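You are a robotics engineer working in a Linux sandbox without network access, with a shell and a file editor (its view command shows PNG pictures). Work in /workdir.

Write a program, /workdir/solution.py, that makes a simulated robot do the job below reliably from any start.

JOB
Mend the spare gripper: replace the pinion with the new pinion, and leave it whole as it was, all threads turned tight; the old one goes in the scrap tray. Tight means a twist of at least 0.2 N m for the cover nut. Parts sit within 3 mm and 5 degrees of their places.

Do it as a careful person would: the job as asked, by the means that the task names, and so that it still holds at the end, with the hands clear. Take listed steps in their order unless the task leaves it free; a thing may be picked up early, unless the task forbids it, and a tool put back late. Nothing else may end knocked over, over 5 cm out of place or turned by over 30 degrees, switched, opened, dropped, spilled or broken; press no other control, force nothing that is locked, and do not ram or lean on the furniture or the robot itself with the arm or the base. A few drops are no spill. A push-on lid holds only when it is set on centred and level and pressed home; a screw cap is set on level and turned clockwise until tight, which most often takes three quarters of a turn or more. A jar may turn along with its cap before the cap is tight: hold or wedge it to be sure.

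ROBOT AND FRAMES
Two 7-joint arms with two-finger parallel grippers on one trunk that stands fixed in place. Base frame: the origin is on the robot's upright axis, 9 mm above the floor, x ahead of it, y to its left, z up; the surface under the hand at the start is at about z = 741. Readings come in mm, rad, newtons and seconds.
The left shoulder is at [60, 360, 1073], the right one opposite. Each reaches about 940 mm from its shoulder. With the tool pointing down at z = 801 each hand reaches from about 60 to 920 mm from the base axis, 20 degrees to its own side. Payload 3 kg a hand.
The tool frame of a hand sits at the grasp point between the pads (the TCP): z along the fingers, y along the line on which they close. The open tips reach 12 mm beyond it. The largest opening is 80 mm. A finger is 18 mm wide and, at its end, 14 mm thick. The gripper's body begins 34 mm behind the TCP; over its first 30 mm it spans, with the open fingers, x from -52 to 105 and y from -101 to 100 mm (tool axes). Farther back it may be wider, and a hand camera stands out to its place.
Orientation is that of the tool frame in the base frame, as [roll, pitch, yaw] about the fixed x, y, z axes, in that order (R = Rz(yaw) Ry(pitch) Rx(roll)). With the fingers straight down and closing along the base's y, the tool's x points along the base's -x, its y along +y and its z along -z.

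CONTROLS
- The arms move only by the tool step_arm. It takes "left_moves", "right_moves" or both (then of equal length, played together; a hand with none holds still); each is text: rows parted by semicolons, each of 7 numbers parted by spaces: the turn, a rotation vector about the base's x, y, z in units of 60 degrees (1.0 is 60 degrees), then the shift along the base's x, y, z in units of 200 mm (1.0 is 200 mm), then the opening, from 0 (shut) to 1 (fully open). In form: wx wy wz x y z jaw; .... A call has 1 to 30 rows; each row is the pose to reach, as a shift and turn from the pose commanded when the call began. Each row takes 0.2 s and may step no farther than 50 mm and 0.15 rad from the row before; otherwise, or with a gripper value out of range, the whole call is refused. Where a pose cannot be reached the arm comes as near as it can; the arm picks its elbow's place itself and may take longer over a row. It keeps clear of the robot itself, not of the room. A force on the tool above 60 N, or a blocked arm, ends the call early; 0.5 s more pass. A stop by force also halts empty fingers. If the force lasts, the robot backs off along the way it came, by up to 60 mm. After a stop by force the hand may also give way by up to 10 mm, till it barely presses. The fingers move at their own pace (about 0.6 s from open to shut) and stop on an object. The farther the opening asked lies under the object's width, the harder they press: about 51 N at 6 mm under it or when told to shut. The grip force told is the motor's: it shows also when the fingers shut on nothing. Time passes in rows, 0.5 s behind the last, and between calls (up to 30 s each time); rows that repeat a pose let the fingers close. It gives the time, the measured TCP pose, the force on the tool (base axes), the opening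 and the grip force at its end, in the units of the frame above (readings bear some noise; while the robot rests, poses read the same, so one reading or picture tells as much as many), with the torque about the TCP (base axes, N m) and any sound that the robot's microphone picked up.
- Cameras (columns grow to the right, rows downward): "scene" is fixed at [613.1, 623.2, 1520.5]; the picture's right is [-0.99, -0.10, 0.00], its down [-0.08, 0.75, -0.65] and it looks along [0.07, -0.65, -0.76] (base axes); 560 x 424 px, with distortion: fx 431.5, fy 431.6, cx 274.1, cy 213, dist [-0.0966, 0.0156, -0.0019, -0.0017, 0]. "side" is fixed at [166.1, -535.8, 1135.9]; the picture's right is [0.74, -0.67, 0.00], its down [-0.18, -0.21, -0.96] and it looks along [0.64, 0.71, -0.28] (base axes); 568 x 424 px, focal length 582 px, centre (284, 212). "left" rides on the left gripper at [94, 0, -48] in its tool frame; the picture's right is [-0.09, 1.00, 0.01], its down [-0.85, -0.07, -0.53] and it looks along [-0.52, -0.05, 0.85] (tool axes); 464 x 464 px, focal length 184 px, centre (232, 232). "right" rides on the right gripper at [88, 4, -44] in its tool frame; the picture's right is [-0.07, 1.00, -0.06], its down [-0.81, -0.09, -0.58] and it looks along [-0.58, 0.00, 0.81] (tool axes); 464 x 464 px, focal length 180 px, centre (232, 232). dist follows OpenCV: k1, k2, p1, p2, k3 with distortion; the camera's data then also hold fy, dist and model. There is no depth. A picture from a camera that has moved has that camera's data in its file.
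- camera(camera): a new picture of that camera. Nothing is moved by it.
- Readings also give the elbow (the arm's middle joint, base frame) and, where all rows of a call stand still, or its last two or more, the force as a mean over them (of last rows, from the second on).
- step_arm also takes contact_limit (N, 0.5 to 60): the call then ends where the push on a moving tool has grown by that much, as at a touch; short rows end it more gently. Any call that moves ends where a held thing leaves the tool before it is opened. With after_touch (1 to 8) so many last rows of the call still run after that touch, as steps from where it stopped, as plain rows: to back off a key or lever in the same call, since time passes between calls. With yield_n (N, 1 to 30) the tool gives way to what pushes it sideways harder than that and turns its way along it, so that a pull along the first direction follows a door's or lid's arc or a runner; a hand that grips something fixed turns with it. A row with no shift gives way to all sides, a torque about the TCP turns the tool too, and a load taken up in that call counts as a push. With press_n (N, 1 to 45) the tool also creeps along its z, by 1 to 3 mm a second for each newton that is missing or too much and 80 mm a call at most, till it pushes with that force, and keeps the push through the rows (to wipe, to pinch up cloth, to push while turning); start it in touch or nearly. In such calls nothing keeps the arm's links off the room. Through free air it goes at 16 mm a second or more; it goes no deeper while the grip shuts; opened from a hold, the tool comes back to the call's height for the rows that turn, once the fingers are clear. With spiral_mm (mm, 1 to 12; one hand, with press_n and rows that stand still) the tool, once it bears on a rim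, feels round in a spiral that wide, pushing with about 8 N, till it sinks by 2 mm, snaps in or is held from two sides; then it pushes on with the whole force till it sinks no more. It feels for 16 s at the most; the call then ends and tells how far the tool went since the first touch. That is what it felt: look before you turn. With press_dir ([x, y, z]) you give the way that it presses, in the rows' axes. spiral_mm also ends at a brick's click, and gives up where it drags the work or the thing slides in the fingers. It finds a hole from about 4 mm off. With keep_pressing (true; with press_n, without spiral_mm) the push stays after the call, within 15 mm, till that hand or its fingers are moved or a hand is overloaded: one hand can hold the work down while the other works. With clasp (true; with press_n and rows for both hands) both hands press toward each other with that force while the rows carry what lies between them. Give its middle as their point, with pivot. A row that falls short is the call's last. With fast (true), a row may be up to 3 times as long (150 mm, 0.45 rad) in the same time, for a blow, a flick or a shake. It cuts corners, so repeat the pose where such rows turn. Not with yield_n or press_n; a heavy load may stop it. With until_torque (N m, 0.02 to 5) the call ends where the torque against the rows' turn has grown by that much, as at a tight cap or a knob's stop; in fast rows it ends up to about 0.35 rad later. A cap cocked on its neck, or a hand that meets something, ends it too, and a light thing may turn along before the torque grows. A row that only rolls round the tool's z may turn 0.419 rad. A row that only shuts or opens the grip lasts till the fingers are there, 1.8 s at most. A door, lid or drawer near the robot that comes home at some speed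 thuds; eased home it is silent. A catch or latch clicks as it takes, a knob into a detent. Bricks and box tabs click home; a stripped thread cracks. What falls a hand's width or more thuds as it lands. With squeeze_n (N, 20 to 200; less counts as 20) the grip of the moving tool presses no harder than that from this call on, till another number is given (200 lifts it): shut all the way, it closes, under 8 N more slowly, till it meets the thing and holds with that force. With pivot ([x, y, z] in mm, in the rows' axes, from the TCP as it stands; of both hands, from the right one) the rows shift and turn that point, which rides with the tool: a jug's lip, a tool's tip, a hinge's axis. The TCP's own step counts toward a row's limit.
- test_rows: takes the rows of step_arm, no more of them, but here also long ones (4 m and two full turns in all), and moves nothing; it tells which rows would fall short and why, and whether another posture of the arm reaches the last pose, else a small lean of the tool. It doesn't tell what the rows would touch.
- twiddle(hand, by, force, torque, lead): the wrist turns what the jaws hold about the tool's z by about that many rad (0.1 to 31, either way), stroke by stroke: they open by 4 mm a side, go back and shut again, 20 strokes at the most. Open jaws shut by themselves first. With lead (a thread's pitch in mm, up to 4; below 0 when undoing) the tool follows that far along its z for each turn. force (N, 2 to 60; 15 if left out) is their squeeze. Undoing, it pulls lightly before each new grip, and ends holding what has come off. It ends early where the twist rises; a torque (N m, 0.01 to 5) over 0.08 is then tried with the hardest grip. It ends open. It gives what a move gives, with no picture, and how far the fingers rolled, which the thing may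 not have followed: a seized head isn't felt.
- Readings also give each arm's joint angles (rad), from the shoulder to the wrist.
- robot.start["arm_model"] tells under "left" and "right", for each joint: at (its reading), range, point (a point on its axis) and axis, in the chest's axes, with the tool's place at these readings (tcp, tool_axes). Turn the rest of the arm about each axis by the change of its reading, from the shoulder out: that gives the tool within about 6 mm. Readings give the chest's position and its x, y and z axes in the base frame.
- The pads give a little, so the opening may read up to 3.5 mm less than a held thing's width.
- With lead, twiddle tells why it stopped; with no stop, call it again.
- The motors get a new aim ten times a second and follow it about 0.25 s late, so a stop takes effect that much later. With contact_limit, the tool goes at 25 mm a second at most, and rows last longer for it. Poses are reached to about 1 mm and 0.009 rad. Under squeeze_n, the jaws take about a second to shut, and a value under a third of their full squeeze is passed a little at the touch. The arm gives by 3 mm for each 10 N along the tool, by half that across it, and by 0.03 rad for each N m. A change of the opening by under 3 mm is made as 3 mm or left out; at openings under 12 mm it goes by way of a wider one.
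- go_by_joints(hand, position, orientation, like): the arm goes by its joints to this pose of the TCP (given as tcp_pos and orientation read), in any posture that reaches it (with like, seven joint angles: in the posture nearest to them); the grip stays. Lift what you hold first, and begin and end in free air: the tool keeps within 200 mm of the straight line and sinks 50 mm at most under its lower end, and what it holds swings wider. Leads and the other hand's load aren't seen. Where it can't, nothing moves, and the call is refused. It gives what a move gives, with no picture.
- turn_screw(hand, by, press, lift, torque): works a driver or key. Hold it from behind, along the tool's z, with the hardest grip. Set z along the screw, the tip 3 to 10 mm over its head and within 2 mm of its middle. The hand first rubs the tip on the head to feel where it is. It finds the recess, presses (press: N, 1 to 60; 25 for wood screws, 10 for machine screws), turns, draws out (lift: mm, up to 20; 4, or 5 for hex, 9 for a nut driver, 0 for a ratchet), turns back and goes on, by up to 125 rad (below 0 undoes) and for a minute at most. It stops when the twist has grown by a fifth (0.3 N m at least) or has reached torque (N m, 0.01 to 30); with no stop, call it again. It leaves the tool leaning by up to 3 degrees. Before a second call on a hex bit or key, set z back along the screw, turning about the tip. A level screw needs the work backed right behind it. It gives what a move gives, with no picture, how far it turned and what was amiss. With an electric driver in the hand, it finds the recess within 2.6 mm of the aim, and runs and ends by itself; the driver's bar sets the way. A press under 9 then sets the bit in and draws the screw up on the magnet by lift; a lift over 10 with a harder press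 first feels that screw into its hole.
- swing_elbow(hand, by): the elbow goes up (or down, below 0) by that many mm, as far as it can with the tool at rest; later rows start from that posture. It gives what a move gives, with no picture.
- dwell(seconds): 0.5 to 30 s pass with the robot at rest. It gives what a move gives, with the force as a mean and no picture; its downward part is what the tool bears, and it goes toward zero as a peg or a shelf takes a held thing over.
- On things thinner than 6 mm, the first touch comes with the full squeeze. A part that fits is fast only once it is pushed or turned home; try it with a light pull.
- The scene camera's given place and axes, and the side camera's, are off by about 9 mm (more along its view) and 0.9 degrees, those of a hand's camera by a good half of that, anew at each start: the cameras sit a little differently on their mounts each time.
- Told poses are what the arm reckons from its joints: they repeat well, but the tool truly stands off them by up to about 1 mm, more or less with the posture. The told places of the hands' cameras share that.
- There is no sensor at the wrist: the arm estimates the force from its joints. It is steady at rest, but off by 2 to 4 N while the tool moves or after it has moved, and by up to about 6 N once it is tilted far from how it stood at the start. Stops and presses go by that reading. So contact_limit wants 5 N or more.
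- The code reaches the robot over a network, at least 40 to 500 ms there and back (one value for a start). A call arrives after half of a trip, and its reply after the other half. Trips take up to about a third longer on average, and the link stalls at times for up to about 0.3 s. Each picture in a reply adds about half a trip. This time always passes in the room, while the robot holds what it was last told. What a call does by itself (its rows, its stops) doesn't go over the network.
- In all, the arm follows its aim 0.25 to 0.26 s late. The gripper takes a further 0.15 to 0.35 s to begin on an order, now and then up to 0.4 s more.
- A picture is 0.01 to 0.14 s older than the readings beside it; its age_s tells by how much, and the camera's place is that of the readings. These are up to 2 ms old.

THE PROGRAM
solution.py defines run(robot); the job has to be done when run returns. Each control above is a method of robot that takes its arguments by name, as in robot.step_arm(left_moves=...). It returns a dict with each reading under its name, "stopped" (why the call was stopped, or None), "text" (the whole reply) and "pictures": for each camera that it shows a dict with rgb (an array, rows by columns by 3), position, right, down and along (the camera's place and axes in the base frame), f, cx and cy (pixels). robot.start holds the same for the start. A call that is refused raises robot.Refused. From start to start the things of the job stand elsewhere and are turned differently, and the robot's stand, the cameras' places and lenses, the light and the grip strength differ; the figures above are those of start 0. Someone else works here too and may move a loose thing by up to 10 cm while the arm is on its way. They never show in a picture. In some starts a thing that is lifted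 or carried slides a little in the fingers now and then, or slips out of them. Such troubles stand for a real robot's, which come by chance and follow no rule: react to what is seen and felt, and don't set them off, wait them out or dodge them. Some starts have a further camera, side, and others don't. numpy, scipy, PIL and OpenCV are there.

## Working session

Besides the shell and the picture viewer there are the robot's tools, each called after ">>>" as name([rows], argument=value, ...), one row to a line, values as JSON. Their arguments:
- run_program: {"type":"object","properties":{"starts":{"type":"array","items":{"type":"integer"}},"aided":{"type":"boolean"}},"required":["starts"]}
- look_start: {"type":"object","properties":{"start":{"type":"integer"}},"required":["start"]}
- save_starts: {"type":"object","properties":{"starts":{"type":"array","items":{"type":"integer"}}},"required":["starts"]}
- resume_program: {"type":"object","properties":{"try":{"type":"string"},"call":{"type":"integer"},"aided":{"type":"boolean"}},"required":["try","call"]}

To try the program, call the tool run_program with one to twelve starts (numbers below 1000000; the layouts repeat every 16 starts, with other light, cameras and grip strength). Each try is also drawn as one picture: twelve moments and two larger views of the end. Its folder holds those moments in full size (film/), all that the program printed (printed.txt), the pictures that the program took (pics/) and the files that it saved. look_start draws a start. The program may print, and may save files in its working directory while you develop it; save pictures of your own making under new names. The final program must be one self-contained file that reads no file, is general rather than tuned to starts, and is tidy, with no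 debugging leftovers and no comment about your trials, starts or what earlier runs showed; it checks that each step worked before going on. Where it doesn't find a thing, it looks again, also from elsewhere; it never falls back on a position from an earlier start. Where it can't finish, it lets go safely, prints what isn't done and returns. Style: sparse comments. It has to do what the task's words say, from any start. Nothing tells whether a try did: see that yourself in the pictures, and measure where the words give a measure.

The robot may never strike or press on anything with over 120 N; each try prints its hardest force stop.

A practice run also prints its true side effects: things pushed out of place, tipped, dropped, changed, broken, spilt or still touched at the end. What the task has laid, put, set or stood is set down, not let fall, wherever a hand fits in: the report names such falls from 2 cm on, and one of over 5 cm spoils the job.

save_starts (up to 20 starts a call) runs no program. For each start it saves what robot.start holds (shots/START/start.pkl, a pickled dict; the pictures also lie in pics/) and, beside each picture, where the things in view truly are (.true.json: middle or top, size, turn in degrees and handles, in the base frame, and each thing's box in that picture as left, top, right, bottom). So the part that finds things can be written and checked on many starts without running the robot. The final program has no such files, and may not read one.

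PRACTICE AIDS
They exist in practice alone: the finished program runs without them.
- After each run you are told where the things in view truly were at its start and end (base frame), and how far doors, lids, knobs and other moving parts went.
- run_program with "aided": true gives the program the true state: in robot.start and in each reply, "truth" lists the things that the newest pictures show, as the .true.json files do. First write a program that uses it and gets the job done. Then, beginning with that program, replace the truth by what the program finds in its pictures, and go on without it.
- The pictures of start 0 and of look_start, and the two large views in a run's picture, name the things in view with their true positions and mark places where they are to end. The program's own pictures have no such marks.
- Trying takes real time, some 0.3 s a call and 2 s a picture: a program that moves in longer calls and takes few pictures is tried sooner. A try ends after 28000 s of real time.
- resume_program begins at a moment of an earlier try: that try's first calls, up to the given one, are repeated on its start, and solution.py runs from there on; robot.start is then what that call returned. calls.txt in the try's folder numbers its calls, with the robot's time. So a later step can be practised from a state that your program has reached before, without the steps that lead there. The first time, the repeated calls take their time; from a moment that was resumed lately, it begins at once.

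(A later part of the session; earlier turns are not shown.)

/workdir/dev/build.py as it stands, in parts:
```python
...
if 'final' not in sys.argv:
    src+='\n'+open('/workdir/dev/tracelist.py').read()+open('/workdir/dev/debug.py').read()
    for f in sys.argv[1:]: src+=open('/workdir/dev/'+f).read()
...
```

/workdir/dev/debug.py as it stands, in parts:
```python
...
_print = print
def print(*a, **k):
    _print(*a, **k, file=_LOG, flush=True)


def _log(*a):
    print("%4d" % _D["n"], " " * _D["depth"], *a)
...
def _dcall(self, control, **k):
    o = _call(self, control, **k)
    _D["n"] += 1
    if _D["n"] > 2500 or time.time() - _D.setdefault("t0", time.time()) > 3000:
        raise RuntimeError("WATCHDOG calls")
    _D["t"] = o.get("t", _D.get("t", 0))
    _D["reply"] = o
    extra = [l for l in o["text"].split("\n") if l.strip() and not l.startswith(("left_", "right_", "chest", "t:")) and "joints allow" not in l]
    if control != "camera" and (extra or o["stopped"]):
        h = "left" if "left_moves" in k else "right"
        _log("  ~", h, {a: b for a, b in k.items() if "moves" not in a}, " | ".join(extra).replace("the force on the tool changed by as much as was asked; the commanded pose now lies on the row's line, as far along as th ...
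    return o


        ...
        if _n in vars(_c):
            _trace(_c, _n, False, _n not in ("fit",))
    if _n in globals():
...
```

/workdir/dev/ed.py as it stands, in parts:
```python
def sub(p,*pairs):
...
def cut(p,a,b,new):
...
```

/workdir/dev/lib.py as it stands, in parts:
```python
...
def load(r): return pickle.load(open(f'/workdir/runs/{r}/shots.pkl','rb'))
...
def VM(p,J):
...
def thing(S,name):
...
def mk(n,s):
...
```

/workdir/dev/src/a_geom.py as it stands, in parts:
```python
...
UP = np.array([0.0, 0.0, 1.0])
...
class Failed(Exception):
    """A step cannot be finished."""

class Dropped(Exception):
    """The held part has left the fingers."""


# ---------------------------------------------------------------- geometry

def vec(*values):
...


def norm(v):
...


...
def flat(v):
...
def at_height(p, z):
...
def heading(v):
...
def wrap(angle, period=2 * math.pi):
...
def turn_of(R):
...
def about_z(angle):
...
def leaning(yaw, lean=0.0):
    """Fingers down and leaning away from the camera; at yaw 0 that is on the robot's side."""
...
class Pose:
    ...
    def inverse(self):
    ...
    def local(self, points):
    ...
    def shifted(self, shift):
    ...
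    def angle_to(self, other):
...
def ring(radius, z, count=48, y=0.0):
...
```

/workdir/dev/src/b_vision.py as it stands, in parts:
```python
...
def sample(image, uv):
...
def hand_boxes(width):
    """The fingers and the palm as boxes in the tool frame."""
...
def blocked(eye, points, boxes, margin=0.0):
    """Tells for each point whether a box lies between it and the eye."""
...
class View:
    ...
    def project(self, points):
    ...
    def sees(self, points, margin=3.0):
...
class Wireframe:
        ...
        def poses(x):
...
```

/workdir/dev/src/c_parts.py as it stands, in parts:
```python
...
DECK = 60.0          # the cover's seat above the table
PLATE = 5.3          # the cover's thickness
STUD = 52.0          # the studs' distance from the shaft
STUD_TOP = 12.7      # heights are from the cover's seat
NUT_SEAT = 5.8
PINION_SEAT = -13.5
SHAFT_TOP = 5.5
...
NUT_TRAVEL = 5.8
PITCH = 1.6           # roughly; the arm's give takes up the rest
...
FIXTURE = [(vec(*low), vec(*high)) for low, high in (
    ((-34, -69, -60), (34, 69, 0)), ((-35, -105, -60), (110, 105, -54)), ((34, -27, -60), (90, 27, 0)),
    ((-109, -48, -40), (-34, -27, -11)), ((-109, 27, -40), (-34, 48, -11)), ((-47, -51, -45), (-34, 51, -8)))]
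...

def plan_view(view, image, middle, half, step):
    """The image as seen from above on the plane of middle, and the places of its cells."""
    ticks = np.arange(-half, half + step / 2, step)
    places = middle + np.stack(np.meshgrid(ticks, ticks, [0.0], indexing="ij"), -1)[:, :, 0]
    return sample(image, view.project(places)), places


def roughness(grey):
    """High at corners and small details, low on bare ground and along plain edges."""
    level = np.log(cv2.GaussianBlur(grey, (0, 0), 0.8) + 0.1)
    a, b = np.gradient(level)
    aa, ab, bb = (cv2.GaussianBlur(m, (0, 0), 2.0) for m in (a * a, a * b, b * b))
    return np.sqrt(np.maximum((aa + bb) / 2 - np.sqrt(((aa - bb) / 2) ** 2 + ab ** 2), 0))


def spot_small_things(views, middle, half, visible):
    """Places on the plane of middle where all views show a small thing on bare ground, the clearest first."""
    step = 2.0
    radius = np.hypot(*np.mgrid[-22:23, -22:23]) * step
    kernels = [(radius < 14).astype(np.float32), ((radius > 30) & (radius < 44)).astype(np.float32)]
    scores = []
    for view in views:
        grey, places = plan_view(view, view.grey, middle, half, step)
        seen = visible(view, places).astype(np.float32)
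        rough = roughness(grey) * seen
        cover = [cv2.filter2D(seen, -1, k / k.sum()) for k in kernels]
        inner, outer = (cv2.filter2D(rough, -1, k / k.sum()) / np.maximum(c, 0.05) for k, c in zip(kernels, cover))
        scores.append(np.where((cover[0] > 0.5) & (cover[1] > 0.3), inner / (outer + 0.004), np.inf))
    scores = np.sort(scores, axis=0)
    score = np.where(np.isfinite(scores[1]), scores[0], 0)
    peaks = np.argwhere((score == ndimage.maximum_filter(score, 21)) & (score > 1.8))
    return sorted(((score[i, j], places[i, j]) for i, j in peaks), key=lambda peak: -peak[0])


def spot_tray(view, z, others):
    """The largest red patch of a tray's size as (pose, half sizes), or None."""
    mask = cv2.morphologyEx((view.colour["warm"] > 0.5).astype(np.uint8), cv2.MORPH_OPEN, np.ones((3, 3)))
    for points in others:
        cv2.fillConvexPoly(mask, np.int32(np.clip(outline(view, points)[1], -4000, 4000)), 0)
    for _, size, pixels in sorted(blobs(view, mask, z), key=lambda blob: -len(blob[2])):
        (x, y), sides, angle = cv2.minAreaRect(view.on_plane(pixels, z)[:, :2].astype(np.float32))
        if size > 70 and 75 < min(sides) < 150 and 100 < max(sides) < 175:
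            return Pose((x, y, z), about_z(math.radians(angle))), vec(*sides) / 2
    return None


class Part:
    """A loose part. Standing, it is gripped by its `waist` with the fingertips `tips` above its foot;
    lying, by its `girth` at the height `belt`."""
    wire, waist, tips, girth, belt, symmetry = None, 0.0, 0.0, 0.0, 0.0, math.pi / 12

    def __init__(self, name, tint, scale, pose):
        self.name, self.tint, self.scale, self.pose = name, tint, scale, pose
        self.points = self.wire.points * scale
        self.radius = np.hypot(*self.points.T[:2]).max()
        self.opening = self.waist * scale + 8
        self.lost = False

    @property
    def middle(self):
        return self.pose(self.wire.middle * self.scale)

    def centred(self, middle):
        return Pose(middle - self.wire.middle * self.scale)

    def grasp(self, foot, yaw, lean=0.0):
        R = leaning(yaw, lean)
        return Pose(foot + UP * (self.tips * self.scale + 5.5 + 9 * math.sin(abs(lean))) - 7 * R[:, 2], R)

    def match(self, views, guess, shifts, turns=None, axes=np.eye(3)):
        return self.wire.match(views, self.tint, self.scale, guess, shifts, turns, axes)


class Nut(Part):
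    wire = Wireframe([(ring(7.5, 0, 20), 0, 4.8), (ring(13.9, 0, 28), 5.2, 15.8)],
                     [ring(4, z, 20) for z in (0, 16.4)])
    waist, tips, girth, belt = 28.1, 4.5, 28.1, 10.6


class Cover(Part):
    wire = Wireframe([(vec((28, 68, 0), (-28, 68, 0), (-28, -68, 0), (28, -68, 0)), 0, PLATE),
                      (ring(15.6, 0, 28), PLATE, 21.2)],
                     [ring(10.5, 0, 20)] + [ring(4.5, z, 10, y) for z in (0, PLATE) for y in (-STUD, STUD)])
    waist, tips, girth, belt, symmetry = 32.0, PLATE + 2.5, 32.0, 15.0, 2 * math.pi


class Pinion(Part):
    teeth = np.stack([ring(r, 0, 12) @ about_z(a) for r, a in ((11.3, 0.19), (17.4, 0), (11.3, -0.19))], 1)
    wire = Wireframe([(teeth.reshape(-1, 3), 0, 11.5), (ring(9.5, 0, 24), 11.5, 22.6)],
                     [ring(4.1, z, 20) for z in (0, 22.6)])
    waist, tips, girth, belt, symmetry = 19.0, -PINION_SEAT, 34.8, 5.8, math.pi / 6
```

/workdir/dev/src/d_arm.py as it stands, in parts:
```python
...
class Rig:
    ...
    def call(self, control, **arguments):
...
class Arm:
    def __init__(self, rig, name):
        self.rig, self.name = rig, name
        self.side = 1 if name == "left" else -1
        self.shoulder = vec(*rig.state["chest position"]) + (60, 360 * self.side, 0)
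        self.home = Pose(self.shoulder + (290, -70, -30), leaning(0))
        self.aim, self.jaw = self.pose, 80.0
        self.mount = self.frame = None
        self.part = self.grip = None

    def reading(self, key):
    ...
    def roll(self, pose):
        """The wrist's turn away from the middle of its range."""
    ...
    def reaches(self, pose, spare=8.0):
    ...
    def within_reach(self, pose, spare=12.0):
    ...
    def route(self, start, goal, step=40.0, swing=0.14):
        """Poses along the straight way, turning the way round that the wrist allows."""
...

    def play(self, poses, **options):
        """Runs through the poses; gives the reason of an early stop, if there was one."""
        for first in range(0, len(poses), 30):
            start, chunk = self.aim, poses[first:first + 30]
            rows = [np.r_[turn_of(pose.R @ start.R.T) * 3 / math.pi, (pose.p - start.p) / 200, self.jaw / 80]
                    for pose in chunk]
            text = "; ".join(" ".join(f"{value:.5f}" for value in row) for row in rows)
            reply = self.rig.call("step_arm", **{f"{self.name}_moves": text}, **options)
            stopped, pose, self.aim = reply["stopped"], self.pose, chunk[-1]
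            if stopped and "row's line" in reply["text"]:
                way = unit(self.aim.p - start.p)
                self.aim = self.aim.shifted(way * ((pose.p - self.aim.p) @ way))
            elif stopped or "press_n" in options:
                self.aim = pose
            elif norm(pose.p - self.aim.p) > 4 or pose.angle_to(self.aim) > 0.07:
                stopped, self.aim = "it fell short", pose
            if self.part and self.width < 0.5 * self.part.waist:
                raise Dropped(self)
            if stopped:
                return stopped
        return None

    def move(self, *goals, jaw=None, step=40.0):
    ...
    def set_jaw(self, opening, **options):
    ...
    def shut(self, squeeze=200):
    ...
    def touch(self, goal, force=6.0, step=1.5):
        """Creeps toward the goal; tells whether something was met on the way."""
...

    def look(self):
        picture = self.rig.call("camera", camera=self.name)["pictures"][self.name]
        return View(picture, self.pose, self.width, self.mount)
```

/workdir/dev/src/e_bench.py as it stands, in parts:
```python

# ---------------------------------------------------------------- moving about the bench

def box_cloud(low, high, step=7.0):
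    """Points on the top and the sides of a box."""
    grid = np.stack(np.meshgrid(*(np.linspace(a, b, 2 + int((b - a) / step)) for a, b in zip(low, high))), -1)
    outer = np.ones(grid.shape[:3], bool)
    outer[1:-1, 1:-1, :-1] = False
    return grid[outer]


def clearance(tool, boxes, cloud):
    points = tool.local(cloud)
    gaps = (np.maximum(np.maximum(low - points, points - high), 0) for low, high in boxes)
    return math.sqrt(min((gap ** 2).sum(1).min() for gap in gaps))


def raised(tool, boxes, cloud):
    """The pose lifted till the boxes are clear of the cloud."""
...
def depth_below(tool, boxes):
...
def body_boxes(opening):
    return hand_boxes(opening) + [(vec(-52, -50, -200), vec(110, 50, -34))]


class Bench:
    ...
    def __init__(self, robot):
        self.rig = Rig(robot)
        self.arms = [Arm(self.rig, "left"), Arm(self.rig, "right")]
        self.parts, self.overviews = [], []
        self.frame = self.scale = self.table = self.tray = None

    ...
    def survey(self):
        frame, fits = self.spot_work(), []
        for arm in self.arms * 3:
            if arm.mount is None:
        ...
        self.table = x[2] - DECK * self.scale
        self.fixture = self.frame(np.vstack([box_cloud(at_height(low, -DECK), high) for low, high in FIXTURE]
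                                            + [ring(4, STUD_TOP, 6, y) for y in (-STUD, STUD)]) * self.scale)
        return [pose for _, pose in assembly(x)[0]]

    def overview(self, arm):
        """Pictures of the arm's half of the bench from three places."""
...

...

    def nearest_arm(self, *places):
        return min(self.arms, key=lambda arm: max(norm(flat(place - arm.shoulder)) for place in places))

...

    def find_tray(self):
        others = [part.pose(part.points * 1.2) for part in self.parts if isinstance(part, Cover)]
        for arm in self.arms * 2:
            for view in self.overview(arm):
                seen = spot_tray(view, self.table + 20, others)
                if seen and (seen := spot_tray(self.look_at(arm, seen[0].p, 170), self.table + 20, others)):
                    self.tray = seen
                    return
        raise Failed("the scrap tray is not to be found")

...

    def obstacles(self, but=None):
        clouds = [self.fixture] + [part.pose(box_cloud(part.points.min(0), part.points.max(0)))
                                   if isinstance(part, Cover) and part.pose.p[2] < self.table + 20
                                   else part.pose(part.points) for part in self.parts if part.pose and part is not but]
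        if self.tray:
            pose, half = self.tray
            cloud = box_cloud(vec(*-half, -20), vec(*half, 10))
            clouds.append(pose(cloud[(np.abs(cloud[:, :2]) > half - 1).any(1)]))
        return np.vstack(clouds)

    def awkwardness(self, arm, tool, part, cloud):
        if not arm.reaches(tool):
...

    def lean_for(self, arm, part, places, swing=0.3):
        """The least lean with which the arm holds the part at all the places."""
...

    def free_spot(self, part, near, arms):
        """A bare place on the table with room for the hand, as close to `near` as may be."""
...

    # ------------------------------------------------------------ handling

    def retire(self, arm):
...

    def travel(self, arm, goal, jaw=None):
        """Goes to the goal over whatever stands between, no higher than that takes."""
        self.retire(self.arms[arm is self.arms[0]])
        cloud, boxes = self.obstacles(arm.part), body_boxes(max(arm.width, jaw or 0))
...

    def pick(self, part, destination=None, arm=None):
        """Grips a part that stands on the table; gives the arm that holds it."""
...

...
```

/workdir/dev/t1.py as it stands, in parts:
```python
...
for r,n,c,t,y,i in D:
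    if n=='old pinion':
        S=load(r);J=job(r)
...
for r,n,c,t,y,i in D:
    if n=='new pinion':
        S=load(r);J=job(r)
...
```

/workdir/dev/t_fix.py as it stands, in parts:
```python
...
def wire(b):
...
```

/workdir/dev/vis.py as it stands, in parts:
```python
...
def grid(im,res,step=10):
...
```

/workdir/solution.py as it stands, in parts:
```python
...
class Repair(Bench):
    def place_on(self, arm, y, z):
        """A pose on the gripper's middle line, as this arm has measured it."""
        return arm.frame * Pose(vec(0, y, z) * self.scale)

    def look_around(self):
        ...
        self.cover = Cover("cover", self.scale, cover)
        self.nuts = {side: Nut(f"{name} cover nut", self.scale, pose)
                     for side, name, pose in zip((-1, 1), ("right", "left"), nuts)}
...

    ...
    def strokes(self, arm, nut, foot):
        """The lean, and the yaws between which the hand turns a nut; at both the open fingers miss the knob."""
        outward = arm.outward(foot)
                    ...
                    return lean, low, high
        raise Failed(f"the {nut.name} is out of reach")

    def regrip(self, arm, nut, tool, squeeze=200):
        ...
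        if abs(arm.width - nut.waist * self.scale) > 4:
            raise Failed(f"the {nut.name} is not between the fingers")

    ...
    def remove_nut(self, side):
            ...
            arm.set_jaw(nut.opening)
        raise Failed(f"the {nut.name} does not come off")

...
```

View /workdir/dev/a.png

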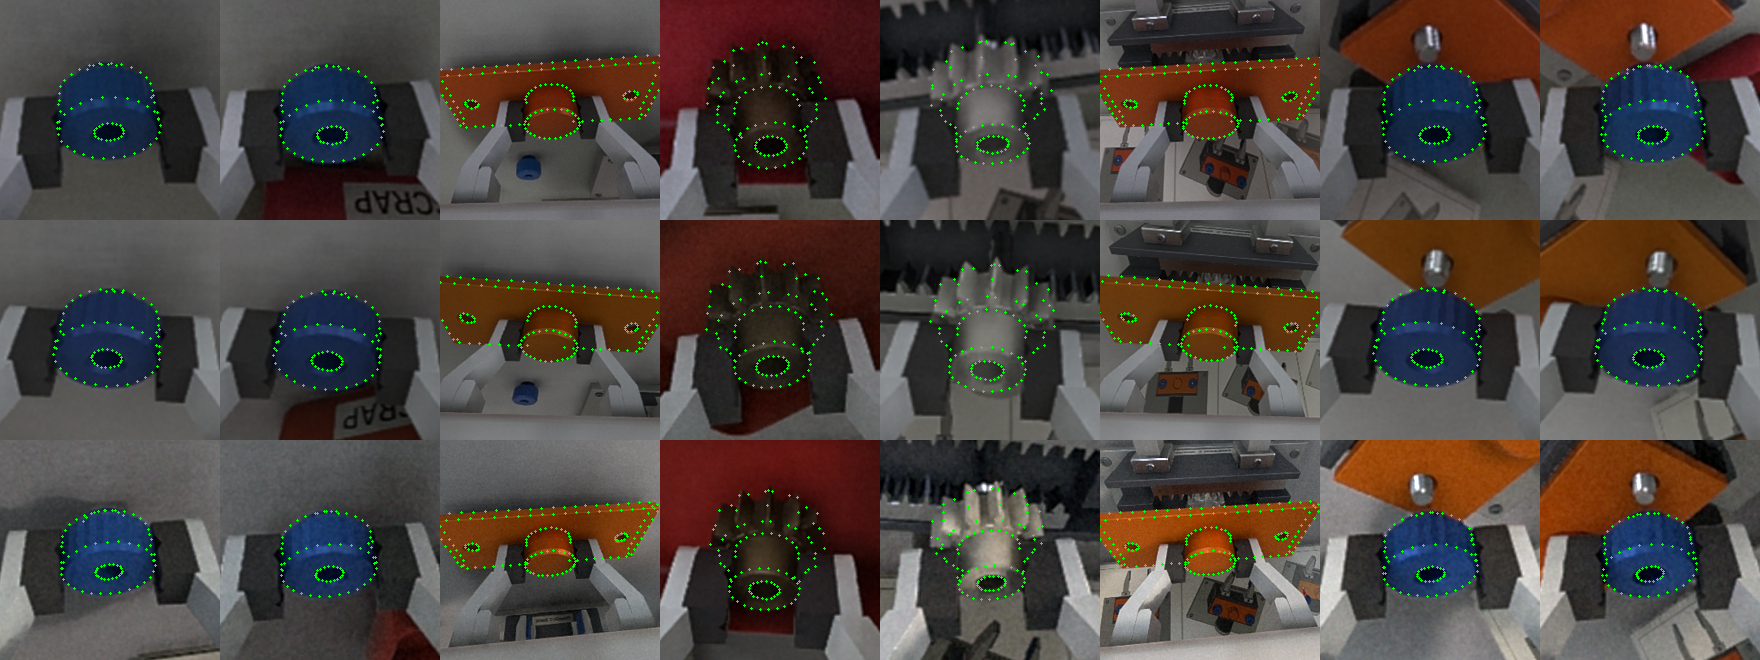

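```bash
cd /workdir/dev && python - <<'E'
from ed import *
sub('c_parts.py',('(ring(13.9, 0, 28), 5.2, 15.8)','(ring(13.6, 0, 28), 5.3, 15.8)'),
('vec((28, 68, 0), (-28, 68, 0), (-28, -68, 0), (28, -68, 0))','vec((1, 1, 0), (-1, 1, 0), (-1, -1, 0), (1, -1, 0)) * (27.7, 67.6, 0)'),
('(ring(15.6, 0, 28), PLATE, 21.2)','(ring(15.5, 0, 28), PLATE, 21.3)'),('(17.4, 0)','(17.2, 0)'),('ring(9.5, 0, 24)','ring(9.4, 0, 24)'))
cut('c_parts.py','def plan_view','def roughness','''def grid(middle, half, step):
    ticks = np.arange(-half, half + step / 2, step)
    return middle + np.stack(np.meshgrid(ticks, ticks, [0.0], indexing="ij"), -1)[:, :, 0]


''')
cut('c_parts.py','def spot_small_things','def spot_tray','''def spot_things(views, tint, places, visible):
    """Places of the grid where all views show a patch of the tint some 16 cells wide, the clearest first."""
    radius = np.hypot(*np.mgrid[-22:23, -22:23])
    kernels = [np.float32(zone / zone.sum()) for zone in (radius < 7, (radius > 15) & (radius < 22))]
    scores = []
    for view in views:
        uv, seen = view.project(places), np.float32(visible(view, places))
        cue = sample(view.colour[tint], uv) * seen
        cue *= roughness(sample(view.grey, uv)) if tint in ("pale", "brown") else 0.05
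        cover = [cv2.filter2D(seen, -1, kernel) for kernel in kernels]
        inner, outer = (cv2.filter2D(cue, -1, kernel) / np.maximum(c, 0.05) for kernel, c in zip(kernels, cover))
        scores.append(np.where((cover[0] > 0.5) & (cover[1] > 0.3), inner / (outer + 0.004), np.inf))
    scores = np.sort(scores, axis=0)
    score = np.where(np.isfinite(scores[1]), scores[0], 0)
    peaks = (score == ndimage.maximum_filter(score, 21)) & (score > 1.0)
    return list(places[peaks][np.argsort(-score[peaks])])


''')
sub('d_arm.py',('''    def play(self, poses, **options):
        """Runs through the poses; gives the reason of an early stop, if there was one."""
        for first in range(0, len(poses), 30):
            start, chunk = self.aim, poses[first:first + 30]
            rows = [np.r_[turn_of(pose.R @ start.R.T) * 3 / math.pi, (pose.p - start.p) / 200, self.jaw / 80]
                    for pose in chunk]
            text = "; ".join(" ".join(f"{value:.5f}" for value in row) for row in rows)
            reply = self.rig.call("step_arm", **{f"{self.name}_moves": text}, **options)
''','''    def rows(self, poses):
        rows = [np.r_[turn_of(pose.R @ self.aim.R.T) * 3 / math.pi, (pose.p - self.aim.p) / 200, self.jaw / 80]
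                for pose in poses]
        return {f"{self.name}_moves": "; ".join(" ".join(f"{value:.5f}" for value in row) for row in rows)}

    def first_in_reach(self, tools):
        """The first of the poses that the joints allow."""
        for tool in itertools.islice(tools, 25):
            way = self.route(self.aim, tool.shifted(40 * UP), 60, 0.3) + [tool]
            if "every row is in reach" in self.rig.call("test_rows", **self.rows(way[-30:]))["text"]:
                return tool
        return None

    def play(self, poses, **options):
        """Runs through the poses; gives the reason of an early stop, if there was one."""
        for first in range(0, len(poses), 30):
            start, chunk = self.aim, poses[first:first + 30]
            reply = self.rig.call("step_arm", **self.rows(chunk), **options)
'''),('''            if self.part and self.width < 0.5 * self.part.waist:
                raise Dropped(self)
''','''            if self.part and self.width < 8:
                part, self.part = self.part, None
                part.pose, part.lost = pose * self.grip, True
                raise Failed(f"the {part.name} slipped out of the fingers")
'''),('''        self.aim, self.jaw = self.pose, 80.0
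''','''        self.aim, self.jaw, self.posture = self.pose, 80.0, self.reading("joint angles")
'''),('''    def look(self):''','''    def untangle(self):
        """Brings the arm back to its usual posture if it has drifted far from that."""
        if np.abs(self.reading("joint angles") - self.posture)[[0, 2, 4]].max() > 1.6:
            self.move(self.home.shifted((130, -130 * self.side, 0)))
            self.rig.call("go_by_joints", hand=self.name, position=self.reading("tcp_pos").tolist(),
                          orientation=self.reading("orientation").tolist(), like=self.posture.tolist())
            self.aim = self.pose

    def look(self):'''))
sub('a_geom.py',('''class Dropped(Exception):
    """The held part has left the fingers."""


''',''))
sub('e_bench.py',('''    return hand_boxes(opening) + [(vec(-52, -50, -200), vec(110, 50, -34))]
''','''    return hand_boxes(opening) + [(vec(-52, -50, -200), vec(108, 50, -44))]


def righting_lean(axis):
    """The hand's lean that stands a held part up, given the part's axis in the tool frame."""
    return math.atan2(axis[0], -axis[2])
'''),('''+ [ring(4, STUD_TOP, 6, y) for y in (-STUD, STUD)]) * self.scale)''','''+ pins) * self.scale)'''),
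('''        self.fixture = self.frame(''','''        pins = [ring(4, top, 6, y) for y, top in ((-STUD, STUD_TOP), (0, SHAFT_TOP), (STUD, STUD_TOP))]
        self.fixture = self.frame('''),
('''        self.parts, self.overviews = [], []
''','''        self.parts, self.overviews, self.bumps = [], {}, []
'''),
('''moving about the bench
''','''moving about the bench

LEAN_RANGE = (-0.96, 0.52)    # at these leans the hand just clears the table

'''))
cut('e_bench.py','    def overview(self, arm):','    def find_tray','''    def overview(self, arm, stands=((110, 60), (90, 250), (270, 220))):
        """Pictures of the arm's half of the bench, from so far before and beside the gripper."""
        views = []
        for back, out in stands:
            place = at_height(self.frame.p + (-back, arm.side * out, 0), self.table + 220)
            self.travel(arm, arm.within_reach(Pose(place, leaning(0))), jaw=80)
            views.append(arm.look())
        self.overviews[arm, stands] = views
        return views

    def visible(self, view, places):
        eye, points = self.frame.local(view.camera.p) / self.scale, self.frame.local(places) / self.scale
        return view.sees(places, 5) & ~blocked(eye, points, FIXTURE, 4)

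    def ground(self, places):
        """The places, lowered onto the table or the gripper's body."""
        points = self.frame.local(places) / self.scale
        under = [np.where(((points >= low) & (points <= high))[..., :2].all(-1), high[2], -DECK) for low, high in FIXTURE]
        points[..., 2] = np.max(under, axis=0)
        return self.frame(points * self.scale)

    def on_bench(self, places):
        """Tells which places are well away from the bench's edge and the walls."""
        return (np.abs(places - self.frame.p + (60, 0, 0))[..., :2] < (310, 470)).all(-1)

    def look_at(self, arm, place, distance, yaw=0.0):
        R = leaning(arm.outward(place) / 2 + yaw)
        pose = arm.within_reach(Pose(place - R @ (10, 0, distance), R))
        self.travel(arm, raised(pose, body_boxes(80), self.obstacles()), jaw=80)
        return arm.look()

    def look_round(self, arm, place):
        """Close pictures of a place from three sides; from higher up near the leaflet at the back."""
        views, distance = [], 72 + np.clip(place[0] - self.frame.p[0] - 50, 0, 45)
        for yaw in (1.1, 0, -1.1, -2.1, -3.0):
            if len(views) < 3:
                view = self.look_at(arm, place, distance, arm.side * yaw)
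                views += [view] if self.visible(view, place + 12 * UP) else []
        return views

    def nearest_arm(self, *places):
        return min(self.arms, key=lambda arm: max(norm(flat(place - arm.shoulder)) for place in places))

    def recognise(self, part, views, place):
        """How well the views show the part near the place, in whatever attitude, and its pose."""
        if len(views) < 2:
            return 0.0, None
        reach = 5 + 0.2 * part.radius
        pose, score = part.match(views, part.centred(place), (reach, reach, 0.7 * reach))
        twin = any(other is not part and other.tint == part.tint and not other.lost
                   and norm(other.pose.p - pose.p) < 8 for other in self.parts)
        return (0.0 if twin else score), pose

    def locate(self, arm, part, place=None):
        """Measures the part where it is expected; tells whether it is there."""
        place = part.middle if place is None else place
        views = self.look_round(arm, place)
        score, pose = self.recognise(part, views, place)
        part.lost = score < part.least_score
        if part.lost:
            return False
        if pose.tilt < 0.2:
            level, level_score = part.match(views, Pose(pose.p, about_z(pose.yaw)), (2, 2, 2), (0, 0, 0.05))
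            pose = level if level_score > 0.93 * score else pose
        if part.pose and abs(wrap(pose.yaw - part.pose.yaw)) > math.pi / 2:
            pose = pose * Pose(R=about_z(math.pi))
        part.pose = pose
        return True

    def surveys(self, part):
        """Sets of pictures, each with places to try in any case: first where the part was, then farther afield."""
        first = self.arms[1]
        if part.pose:
            first, last = self.nearest_arm(part.pose.p), self.ground(part.middle) + 10 * UP
            above = at_height(np.minimum(last, self.frame.p + (20, 450, 0)), self.table)
            yield ([self.look_at(first, above, 190, first.side * yaw) for yaw in (1.2, 0, -1.2, -2.2)],
                   self.ground(grid(last, 26, 26).reshape(-1, 3)) + 6 * UP)
        for stands in (((110, 60), (90, 250), (270, 220)), ((330, 40), (350, 380), (170, 400), (20, 400), (0, 130))):
            for arm in sorted(self.arms, key=lambda arm: arm is not first):
                yield self.overview(arm, stands), []

    def sightings(self, part, views, hints):
        """Places where the pictures may show the part, the likeliest first."""
        middle = np.mean([view.tool.p for view in views], axis=0) + (40, 0, 0)
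        places = self.ground(grid(middle, 350, part.radius / 8.6)) + 12 * UP
        spots = [spot for spot in spot_things(views, part.tint, places, self.visible) if self.on_bench(spot)]
        found = [self.recognise(part, [view for view in views if self.visible(view, spot + 6 * UP)], spot)
                 for spot in spots[:10] + list(hints)]
        places = []
        for score, pose in sorted(found, key=lambda sighting: -sighting[0]):
            if score > 0.75 * part.least_score:
                place = pose(part.wire.middle * part.scale)
                places += [place] if all(norm(place - other) > 12 for other in places) else []
        return places[:3]

    def find(self, part):
        """Searches the bench for a part that is not where it was last seen."""
        for views, hints in self.surveys(part):
            if any(self.locate(self.nearest_arm(place), part, place) for place in self.sightings(part, views, hints)):
                return
        raise Failed(f"the {part.name} is not to be found")

''')
cut('e_bench.py','    def obstacles','    def awkwardness','''    def obstacles(self, but=None):
        clouds = [self.fixture] + self.bumps + [part.pose(part.hull) for part in self.parts
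                                                if part is not but and not part.lost]
        if self.tray:
            pose, half = self.tray
            cloud = box_cloud(vec(*-half, -20), vec(*half, 10))
            clouds.append(pose(cloud[(np.abs(cloud[:, :2]) > half - 1).any(1)]))
        return np.vstack(clouds)

''')
cut('e_bench.py','    def free_spot','    # ------------------------------------------------------------ handling','''    def free_spot(self, part, near, arms, room):
        """A bare place on the table with that much room around the part, as close to `near` as may be."""
        step = 5.0
        places = grid(at_height(self.frame.p, self.table), 330, step)
        slopes = [np.where(self.visible(view, places),
                           np.hypot(*np.gradient(np.log(sample(cv2.blur(view.grey, (3, 3)), view.project(places)) + 0.1))), 1)
                  for views in self.overviews.values() for view in views]
        bare = ndimage.distance_transform_edt(np.min(slopes, axis=0) < 0.05) * step
        cloud = self.obstacles(part)
        spots = places[::3, ::3][bare[::3, ::3] > part.radius + 12]
        for spot in sorted(spots, key=lambda spot: norm(flat(spot - near))):
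            tool = part.grasp(spot, self.frame.yaw)
            if (-290 < self.frame.local(spot)[0] < 0 and all(arm.reaches(tool, 25) for arm in arms)
                    and np.hypot(*(cloud - spot).T[:2]).min() > part.radius + room
                    and clearance(tool, body_boxes(part.opening), cloud) > 15):
                return spot
        raise Failed(f"there is no free place for the {part.name}")

    def upright_grasp(self, arm, part, places):
        """The usual grasp of a standing part, if there is room for it and the arm can take it to the places."""
        lean, cloud = self.lean_for(arm, part, places), self.obstacles(part)
        if part.pose.tilt > 0.06 or math.isinf(lean):
            return None
        ahead = part.pose.yaw if isinstance(part, Cover) else self.frame.yaw
        tools = [part.grasp(part.pose.p, ahead + yaw, lean) for yaw in np.radians(range(-180, 180, 10))]
        tools = [tool for tool in tools
                 if arm.reaches(tool) and clearance(tool.shifted(4 * UP), body_boxes(part.opening), cloud) > 1]
        return min(tools, key=lambda tool: self.awkwardness(arm, tool, part, cloud), default=None)

    def any_grasp(self, arm, part):
        """A grasp of a part in any attitude, from which it can be set down as nearly upright as possible."""
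        axis, belt = part.pose.R[:, 2], part.pose(part.belt * part.scale * UP)
        cloud, boxes = self.obstacles(part), body_boxes(part.girth * part.scale + 9)
        if isinstance(part, Cover):
            cloud = np.vstack([cloud, part.pose(part.hull[part.hull[:, 2] < (PLATE + 0.1) * part.scale])])
        cloud = cloud[np.argsort(np.linalg.norm(cloud - belt, axis=1))[:2500]]
        options = []
        for yaw, lean in itertools.product(heading(axis) + np.radians(range(0, 360, 10)), np.linspace(*LEAN_RANGE, 12)):
            R = leaning(yaw, lean)
            needed, askew = righting_lean(axis @ R), math.asin(min(abs(axis @ R[:, 1]), 1))
            final = np.clip(needed, *LEAN_RANGE)
            cost = (math.acos(np.clip(leaning(0, final)[2] @ R.T @ axis, -1, 1)) + 0.15 * (lean ** 2 + final ** 2)
                    + 5 * min(askew, 1.9 - askew) + 0.03 * abs(arm.roll(Pose(belt, R))))
            if belt[0] - 200 * R[0, 2] < max(belt[0] + 20, self.frame.p[0] + 90):
                options += [(cost + 0.02 * (back + abs(aside)), Pose(belt - R @ (aside, 0, back), R))
                            for back in (4, 7, 10) for aside in (0, -4, 4, -7, 7)]
        tools = (tool for _, tool in sorted(options, key=lambda option: option[0])
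                 if arm.reaches(tool) and tool.p[2] - depth_below(tool, boxes) > arm.frame.p[2] - DECK * self.scale + 1
                 and clearance(tool, boxes, cloud) > 1.5)
        return arm.first_in_reach(one_per_orientation(tools))

''')
sub('e_bench.py',('''def righting_lean''','''def one_per_orientation(poses):
    seen = []
    for pose in poses:
        if all(pose.angle_to(other) > 0.1 for other in seen):
            seen.append(pose)
            yield pose


def righting_lean'''))
cut('e_bench.py','    def pick(',None,'''    def pick(self, part, destination=None, arm=None, upright=True):
        """Takes up a part, wherever and however it lies; gives the arm that holds it."""
        for _ in range(12):
            if part.lost:
                self.find(part)
            places = [part.pose.p] + ([] if destination is None else [destination])
            able = [hand for hand in (arm, self.nearest_arm(*places)) if hand and self.lean_for(hand, part, places) < 0.5]
            hand = able[0] if able and part.pose.tilt < 0.2 else self.nearest_arm(places[0])
            if not self.locate(hand, part):
                continue
            tool = self.upright_grasp(hand, part, places)
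            if tool:
                if self.grip(hand, part, tool, part.opening, part.waist * part.scale - 3.5):
                    return hand
                continue
            tool = self.any_grasp(hand, part)
            if tool is None:
                hand = self.other(hand)
                tool = self.any_grasp(hand, part)
            if tool is None:
                raise Failed(f"the {part.name} lies where it cannot be gripped")
            if self.grip(hand, part, tool, part.girth * part.scale + 9, 9):
                if not upright and self.lean_for(hand, part, places[1:]) == 0:
                    return hand
                self.put_aside(hand, self.arms)
        raise Failed(f"the {part.name} could not be gripped")

    def grip(self, arm, part, tool, opening, least_width):
        """Grips the part and lifts it free; tells whether that worked."""
        self.travel(arm, tool.shifted(24 * UP), jaw=opening)
        if not arm.touch(tool, 9, 3) or arm.aim.p[2] < tool.p[2] + 4:
            arm.shut()
            if least_width < arm.width < opening - 4:
                arm.part, arm.grip = part, arm.pose.inverse() * part.pose
                if abs(arm.grip.R[1, 2]) < 0.1:
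                    arm.grip.p[1] = 0
                if arm.touch(tool.shifted((22 if tool.p[2] > self.table + 45 else 10) * UP), 30, 3):
                    arm.part = None
                    raise Failed(f"the {part.name} is stuck")
                return True
            arm.set_jaw(opening)
        arm.move(tool.shifted(32 * UP))
        return False

    def release(self, arm):
        part, arm.part = arm.part, None
        if part:
            part.pose = arm.pose * arm.grip
        arm.set_jaw(arm.width + 10)
        arm.move(arm.aim.shifted(32 * UP), step=15)

    def lower(self, arm, tool):
        """Lowers the held part till it bears on something; gives how far above the tool pose that is."""
        for _ in range(4):
            before = arm.pose.p[2]
            if not arm.touch(tool.shifted(-6 * UP)) or not tool.p[2] + 2.5 < arm.pose.p[2] < before - 1:
                break
        return arm.pose.p[2] - tool.p[2]

    def set_down(self, arm, spot):
        """Sets the held part on a level place, as upright as the hand can; tells whether the place was free."""
        part, cloud = arm.part, self.obstacles(arm.part)
        lean, tools = np.clip(righting_lean(arm.grip.R[:, 2]), *LEAN_RANGE), []
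        for share, yaw in itertools.product((1, 0.5, 0), self.frame.yaw + np.radians(range(0, 360, 15))):
            tool = Pose(R=leaning(yaw, share * lean))
            held = (tool * arm.grip)(part.points)
            height = max(-held[:, 2].min(), depth_below(tool, body_boxes(arm.width)))
            tool = tool.shifted(spot - flat(held.mean(0)) + height * UP)
            tools.append((self.awkwardness(arm, tool, part, cloud) + 20 * (1 - share) * abs(lean), tool))
        tool = arm.first_in_reach(tool for cost, tool in sorted(tools, key=lambda option: option[0]) if cost < 50)
        if tool is None:
            return False
        self.travel(arm, tool.shifted(16 * UP))
        if self.lower(arm, tool) > 10:
            return False
        self.release(arm)
        return True

    def put_aside(self, arm, arms=None):
        """Sets the held part down nearby or, if it is to be turned or handed on, in the open before the robot."""
        part = arm.part
        if abs(righting_lean(arm.grip.R[:, 2])) > 0.45:
            arms = self.arms
        near = arm.shoulder + (430, -290 * arm.side, 0) if arms else arm.aim.p
        for _ in range(4):
            spot = self.free_spot(part, near, arms or [arm], 60 if arms else 45)
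            if self.set_down(arm, spot):
                return
            self.bumps.append(spot + ring(10, 10, 6))
        raise Failed(f"the {part.name} could not be set down")

    def has_slid(self, arm):
        """Looks at the held part, and takes over its pose in the hand if that has changed."""
        part, view = arm.part, arm.look()
        expected = view.tool * arm.grip
        pose, score = part.match([view], expected, (2.5, 0.5, 4), (0, 0.15, 0.05), view.tool.R)
        if score < part.least_score:
            raise Failed(f"the {part.name} is not seen in the fingers")
        shift = norm(pose(part.wire.middle * part.scale) - expected(part.wire.middle * part.scale))
        if shift < 2.5 and (expected.inverse() * pose).tilt < 0.1:
            return False
        arm.grip = view.tool.inverse() * pose
        return True

    def bring(self, arm, goal, above):
        """Carries the held part over its goal; gives the tool's pose for the part to be at the goal."""
        part, cloud = arm.part, self.obstacles(arm.part)
        for _ in range(3):
            tools = [goal * Pose(R=about_z(yaw)) * arm.grip.inverse() for yaw in np.arange(0, 6.28, part.symmetry)]
            tool = min(tools, key=lambda tool: self.awkwardness(arm, tool, part, cloud))
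            if not arm.reaches(tool, 4):
                raise Failed(f"the {part.name} cannot be fitted as it is held")
            self.travel(arm, tool.shifted(above * UP))
            if not self.has_slid(arm):
                return tool
        raise Failed(f"the {part.name} keeps sliding in the fingers")

    def make_safe(self):
        """Sets down what is held, lets go and lifts the hands clear."""
        for arm in self.arms:
            try:
                if arm.part:
                    arm.move(arm.aim.shifted(20 * UP), step=5)
                    self.put_aside(arm)
                elif arm.jaw < 80:
                    self.release(arm)
                self.retire(arm)
                arm.untangle()
            except (Failed, self.rig.robot.Refused) as trouble:
                print(f"Trouble in backing off: {trouble}")
''')
sub('e_bench.py',('self.retire(self.arms[arm is self.arms[0]])','self.retire(self.other(arm))'),
('''    def nearest_arm(''','''    def other(self, arm):
        return self.arms[arm is self.arms[0]]

    def nearest_arm('''),
('''    def find_tray(self):
        others = [part.pose(part.points * 1.2) for part in self.parts if isinstance(part, Cover)]
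        for arm in self.arms * 2:
            for view in self.overview(arm):
                seen = spot_tray(view, self.table + 20, others)
                if seen and (seen := spot_tray(self.look_at(arm, seen[0].p, 170), self.table + 20, others)):
                    self.tray = seen
                    return
''','''    def tray_in(self, view):
        covers = [part.pose(part.points * 1.2) for part in self.parts if isinstance(part, Cover)]
        return spot_tray(view, self.table + 20, covers)

    def locate_tray(self, place):
        seen = self.tray_in(self.look_at(self.nearest_arm(place), place, 170))
        self.tray = seen or self.tray
        return seen is not None

    def find_tray(self):
        if self.tray and self.locate_tray(self.tray[0].p):
            return
        for arm in self.arms * 2:
            for view in self.overview(arm):
                seen = self.tray_in(view)
                if seen and self.locate_tray(seen[0].p):
                    return
'''))
sub('c_parts.py',('''        self.lost = False
''','''        self.hull, self.lost = self.points, pose is None
'''),('''    wire, waist, tips, girth, belt, symmetry = None, 0.0, 0.0, 0.0, 0.0, math.pi / 12
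''','''    wire, waist, tips, girth, belt, symmetry = None, 0.0, 0.0, 0.0, 0.0, math.pi / 12
    least_score = 0.26
'''),('''32.0, 15.0, 2 * math.pi
''','''32.0, 15.0, 2 * math.pi

    def __init__(self, *arguments):
        super().__init__(*arguments)
        self.hull = np.vstack([self.points, box_cloud((-28, -68, 0), (28, 68, PLATE)) * self.scale])
'''))
s=open('src/e_bench.py').read(); i=s.index('def box_cloud'); j=s.index('def clearance'); bc=s[i:j]
open('src/e_bench.py','w').write(s[:i]+s[j:]); open('src/a_geom.py','a').write('\n\n'+bc.rstrip()+'\n')
E
cat > src/f_job.py <<'E'


# ---------------------------------------------------------------- the repair

class Repair(Bench):
    """The steps of the job. Each starts from how things lie, so that it can be tried again."""

    def place_on(self, arm, y, z):
        """A pose on the gripper's middle line, as this arm has measured it."""
        return arm.frame * Pose(vec(0, y, z) * self.scale)

    def sits(self, part, seat, above=2.0):
        offset = part.pose.p - seat.p
        return not part.lost and norm(flat(offset)) < 3 and offset[2] < above and part.pose.tilt < 0.09

    def look_around(self):
        if not self.parts:
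            cover, *nuts = self.survey()
            self.cover = Cover("cover", "warm", self.scale, cover)
            self.nuts = {side: Nut(f"{name} cover nut", "blue", self.scale, pose)
                         for side, name, pose in zip((-1, 1), ("right", "left"), nuts)}
            self.old = Pinion("old pinion", "brown", self.scale, self.frame.shifted(PINION_SEAT * self.scale * UP))
            self.new = Pinion("new pinion", "pale", self.scale, None)
            self.parts = [self.cover, *self.nuts.values(), self.old, self.new]
        self.find_tray()
        self.find(self.new)

    # ------------------------------------------------------------ nuts

    def strokes(self, arm, nut, foot):
        """The lean, and the yaws between which the hand turns a nut; at both the open fingers miss the knob."""
        outward = arm.outward(foot)
        for swing, leans in ((1.2, (0,)), (0.8, np.arange(0, 0.41, 0.04))):
            low, high = min(outward - swing, self.frame.yaw - 0.6), max(outward + swing, self.frame.yaw + 0.6)
            for lean in leans:
                if all(arm.reaches(nut.grasp(foot, yaw, lean)) for yaw in (low, high)):
                    return lean, low, high
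        raise Failed(f"the {nut.name} is out of reach")

    def regrip(self, arm, nut, tool):
        arm.move(arm.aim.shifted(15 * UP), tool.shifted(15 * UP), tool, step=8)
        arm.shut()
        if abs(arm.width - nut.waist * self.scale) > 4:
            nut.lost = True
            raise Failed(f"the {nut.name} is not between the fingers")

    def screw(self, arm, foot, angle):
        """Turns the hand about the stud, following the thread; gives the rise."""
        start, count = arm.aim, math.ceil(abs(angle) / 0.13)
        arm.play([Pose(foot + UP * PITCH * a / math.tau, about_z(a)) * start.shifted(-foot)
                  for a in np.linspace(0, angle, count + 1)[1:]])
        return PITCH * wrap(arm.aim.yaw - start.yaw) / math.tau

    def unscrew(self, arm, nut, seat):
        """Turns the nut till a light pull lifts it off its stud."""
        travel = NUT_TRAVEL * self.scale
        lift = np.clip(nut.pose.p[2] - seat[2], 0, travel)
        lean, low, high = self.strokes(arm, nut, seat)
        self.travel(arm, nut.grasp(seat + (lift + 20) * UP, low, lean), jaw=nut.opening)
        for _ in range(36):
            self.regrip(arm, nut, nut.grasp(seat + lift * UP, low, lean))
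            lift = min(lift + self.screw(arm, seat, high - low), travel)
            held, nut.pose = arm.aim, Pose(seat + lift * UP)
            if not arm.touch(held.shifted(9 * UP), 8) or arm.width < 8:
                arm.part, arm.grip = nut, held.inverse() * Pose(seat + travel * UP)
                arm.move(held.shifted(16 * UP), step=4)
                return
            arm.play([held])
            arm.set_jaw(nut.opening)
        raise Failed(f"the {nut.name} does not come off")

    def holds_twist(self, arm, nut, seat):
        """Gives the nut short clockwise twists; tells whether it stands up to them."""
        twists = []
        for _ in range(4):
            self.screw(arm, seat, 0.12)
            arm.shut()
            self.screw(arm, seat, -0.12)
            # The reading's offset cancels out if the fingers open while the arm rests.
            loaded = arm.reading("torque")[2]
            arm.set_jaw(nut.opening)
            twists.append(loaded - arm.reading("torque")[2])
            if np.mean(twists) < 0.6 * TIGHT or sum(twist > 2.5 * TIGHT for twist in twists) == 2:
                break
        print("TWIST", np.round(twists, 2).tolist())
        return np.median(twists) > 1.2 * TIGHT

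    def tighten(self, arm, nut, seat):
        lift = np.clip(nut.pose.p[2] - seat[2], 0, NUT_TRAVEL * self.scale)
        lean, low, high = self.strokes(arm, nut, seat)
        self.travel(arm, nut.grasp(seat + (lift + 20) * UP, high, lean), jaw=nut.opening)
        for _ in range(36):
            self.regrip(arm, nut, nut.grasp(seat + lift * UP, high, lean))
            lift = max(lift + self.screw(arm, seat, low - high), 0)
            nut.pose = Pose(seat + lift * UP)
            arm.set_jaw(nut.opening)
            if self.holds_twist(arm, nut, seat):
                return True
        return False

    def stud(self, side):
        """The nut of that side, the arm that turns it, and its seat."""
        arm = self.nearest_arm(self.frame((0, side * STUD, 0)))
        if self.nuts[side].lost:
            self.find(self.nuts[side])
        return self.nuts[side], arm, self.place_on(arm, side * STUD, NUT_SEAT)

    def remove_nut(self, side):
        nut, arm, seat = self.stud(side)
        if self.sits(nut, seat, NUT_TRAVEL + 3):
            self.unscrew(arm, nut, seat.p)
        else:
            arm = self.pick(nut, upright=False)
        self.put_aside(arm)

    def fit_nut(self, side):
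        nut, arm, seat = self.stud(side)
        if not self.sits(nut, seat, NUT_TRAVEL + 3):
            hand = self.pick(nut, seat.p, arm)
            self.insert(hand, self.place_on(hand, side * STUD, NUT_SEAT + NUT_TRAVEL), 12)
        tight = self.tighten(arm, nut, seat.p)
        arm.move(arm.aim.shifted(32 * UP))
        if not self.locate(arm, nut):
            raise Failed(f"the {nut.name} is not on its stud")
        if not self.sits(nut, seat, 2.5):
            self.remove_nut(side)
            raise Failed(f"the {nut.name} did not run down its thread")
        if not tight:
            raise Failed(f"the {nut.name} did not get tight")

    # ------------------------------------------------------------ cover and pinions

    def insert(self, arm, seat, above):
        """Slips the held part over its pins and lets go of it in its seat."""
        part, tool = arm.part, self.bring(arm, seat, above)
        if self.lower(arm, tool) > 3.5:
            arm.play([arm.aim] * 3, press_n=10, spiral_mm=4, press_dir=[0, 0, -1])
        if isinstance(part, Pinion) and 4.5 < arm.pose.p[2] - tool.p[2] < 15:
            arm.play([Pose(seat.p, about_z(0.26 * math.sin(phase))) * arm.aim.shifted(-seat.p)
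                      for phase in np.linspace(0, math.tau, 30)], press_n=5, press_dir=[0, 0, -1], until_torque=0.4)
        if arm.pose.p[2] - tool.p[2] > 4.5:
            raise Failed(f"the {part.name} does not go into its seat")
        self.release(arm)

    def fit(self, part, height, above):
        if part.lost:
            self.find(part)
        if not self.sits(part, self.place_on(self.nearest_arm(self.frame.p), 0, height)):
            arm = self.pick(part, self.frame.p)
            seat = self.place_on(arm, 0, height)
            self.insert(arm, seat, above)
            if not (self.locate(arm, part) and self.sits(part, seat, 2.5)):
                raise Failed(f"the {part.name} does not sit right")

    def remove_cover(self):
        self.put_aside(self.pick(self.cover, upright=False))

    def in_tray(self, part):
        pose, half = self.tray
        return not part.lost and (np.abs(pose.local(part.middle)) < (*(half - 12), 12)).all()

    def scrap_pinion(self):
        if self.old.lost:
            self.find(self.old)
        self.find_tray()
        if self.in_tray(self.old):
            return
        arm = self.pick(self.old, self.tray[0].p, upright=False)
        self.travel(arm, arm.within_reach(Pose(at_height(self.tray[0].p, self.table + 95), leaning(0))))
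        seen = self.tray_in(arm.look())
        if seen is None:
            raise Failed("the scrap tray is no longer there")
        if norm(seen[0].p - self.tray[0].p) > 15:
            self.tray = seen
        if not self.set_down(arm, at_height(self.tray[0].p, self.table + 4)):
            raise Failed("the old pinion could not be set into the scrap tray")
        self.locate(arm, self.old)
        self.find_tray()
        if not self.in_tray(self.old):
            raise Failed("the old pinion is not in the scrap tray")

    def steps(self):
        return [("find the parts", self.look_around),
                ("take off the right cover nut", lambda: self.remove_nut(-1)),
                ("take off the left cover nut", lambda: self.remove_nut(1)),
                ("take off the cover", self.remove_cover),
                ("scrap the old pinion", self.scrap_pinion),
                ("fit the new pinion", lambda: self.fit(self.new, PINION_SEAT, 30)),
                ("fit the cover", lambda: self.fit(self.cover, 0, 24)),
                ("tighten the right cover nut", lambda: self.fit_nut(-1)),
                ("tighten the left cover nut", lambda: self.fit_nut(1))]

    def persist(self, step):
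        """Tries a step till it works; tells whether it did."""
        for _ in range(5):
            try:
                step()
                return True
            except (Failed, self.rig.robot.Refused) as trouble:
                print(f"Trouble: {trouble}")
                self.make_safe()
        return False


def run(robot):
    job = Repair(robot)
    remaining = job.steps()
    while remaining and job.persist(remaining[0][1]):
        remaining.pop(0)
    job.make_safe()
    print("Not done: " + ", ".join(name for name, _ in remaining) if remaining else "The gripper is mended.")
E
cat > tracelist.py <<'E'
TRACE_IN = "find find_tray remove_nut fit_nut remove_cover scrap_pinion fit pick make_safe put_aside insert".split()
TRACE_OUT = "spot_work calibrate sightings free_spot upright_grasp any_grasp grip bring lower match locate has_slid sits set_down spot_tray strokes".split()
E
python - <<'E'
s=open('/workdir/dev/debug.py').read()
s=s.replace('''    _print(*a, **k, file=_LOG, flush=True)
''','''    _print(*a, **k, file=_LOG, flush=True)
    if str(a[0]).startswith(("Trouble", "Not done", "The gripper", "X")):
        _print(*a, **k)
''').replace('_n not in ("fit",)','_n not in ("match",)').replace('''if control != "camera" and (extra or o["stopped"]):''','''if control != "camera" and (extra or o["stopped"]) and not (k.get("contact_limit") == 8 and len(extra) == 1):''')
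open('/workdir/dev/debug.py','w').write(s)
E
cat >> lib.py <<'E'
class FakeRobot:
    Refused=KeyError
    def __init__(s): s.start=pickle.load(open('/workdir/shots/0/start.pkl','rb'))
def bench(J):
    B=Repair(FakeRobot());B.frame=Pose(*J['frame']);B.scale=J['scale'];B.table=J['table']
    for a in B.arms:
        q=J['arms'][a.name];a.frame=Pose(q[0],q[1]);a.mount=Pose(q[2],q[3])
    pins = [ring(4, top, 6, y) for y, top in ((-STUD, STUD_TOP), (0, SHAFT_TOP), (STUD, STUD_TOP))]
    B.fixture = B.frame(np.vstack([box_cloud(at_height(low, -DECK), high) for low, high in FIXTURE]+pins)*B.scale)
    return B
E
cat > t4.py <<'E'
from lib import *
import os
for r in sorted(os.listdir('/workdir/runs')):
    if r[:3] not in('016','017','019') or not os.path.exists(f'/workdir/runs/{r}/job.pkl'): continue
    S=load(r);J=job(r);B=bench(J);p=mk('new pinion',B.scale)
    c=np.array(thing(S,'new pinion')['centre']);vs=[VM(S[i],J) for i in (20,21,22)]
    res=[];rec=B.recognise
    def R(part,views,place):
        o=rec(part,views,place);res.append('%.2f%s'%(o[0],'*' if o[1] and norm(o[1](p.wire.middle*p.scale)-c)<6 else ''));return o
    B.recognise=R
    print(r,[round(norm(q-c)) for q in B.sightings(p,vs,[])],' '.join(res))
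E
time OMP_NUM_THREADS=1 python t4.py
```

```text
016_start0 [277, 157, 242] 0.27 0.34 0.23 0.26 0.25 0.22 0.23 0.00 0.31 0.32
016_start1 [414, 330, 536] 0.00 0.00 0.00 0.00 0.24 0.00 0.24 0.28 0.30 0.30
016_start3 [298, 172, 280] 0.24 0.31 0.25 0.26 0.31 0.00 0.30 0.00 0.34 0.32Traceback (most recent call last):
  File "/workdir/dev/t4.py", line 5, in <module>
    S=load(r);J=job(r);B=bench(J);p=mk('new pinion',B.scale)
                         ~~~~~^^^
  File "/workdir/dev/lib.py", line 37, in bench
    B=Repair(FakeRobot());B.frame=Pose(*J['frame']);B.scale=J['scale'];B.table=J['table']
                                  ~~~~^^^^^^^^^^^^^
TypeError: lib.Pose() argument after * must be an iterable, not NoneType

real	0m19.002s
user	0m19.388s
sys	0m1.144s
```

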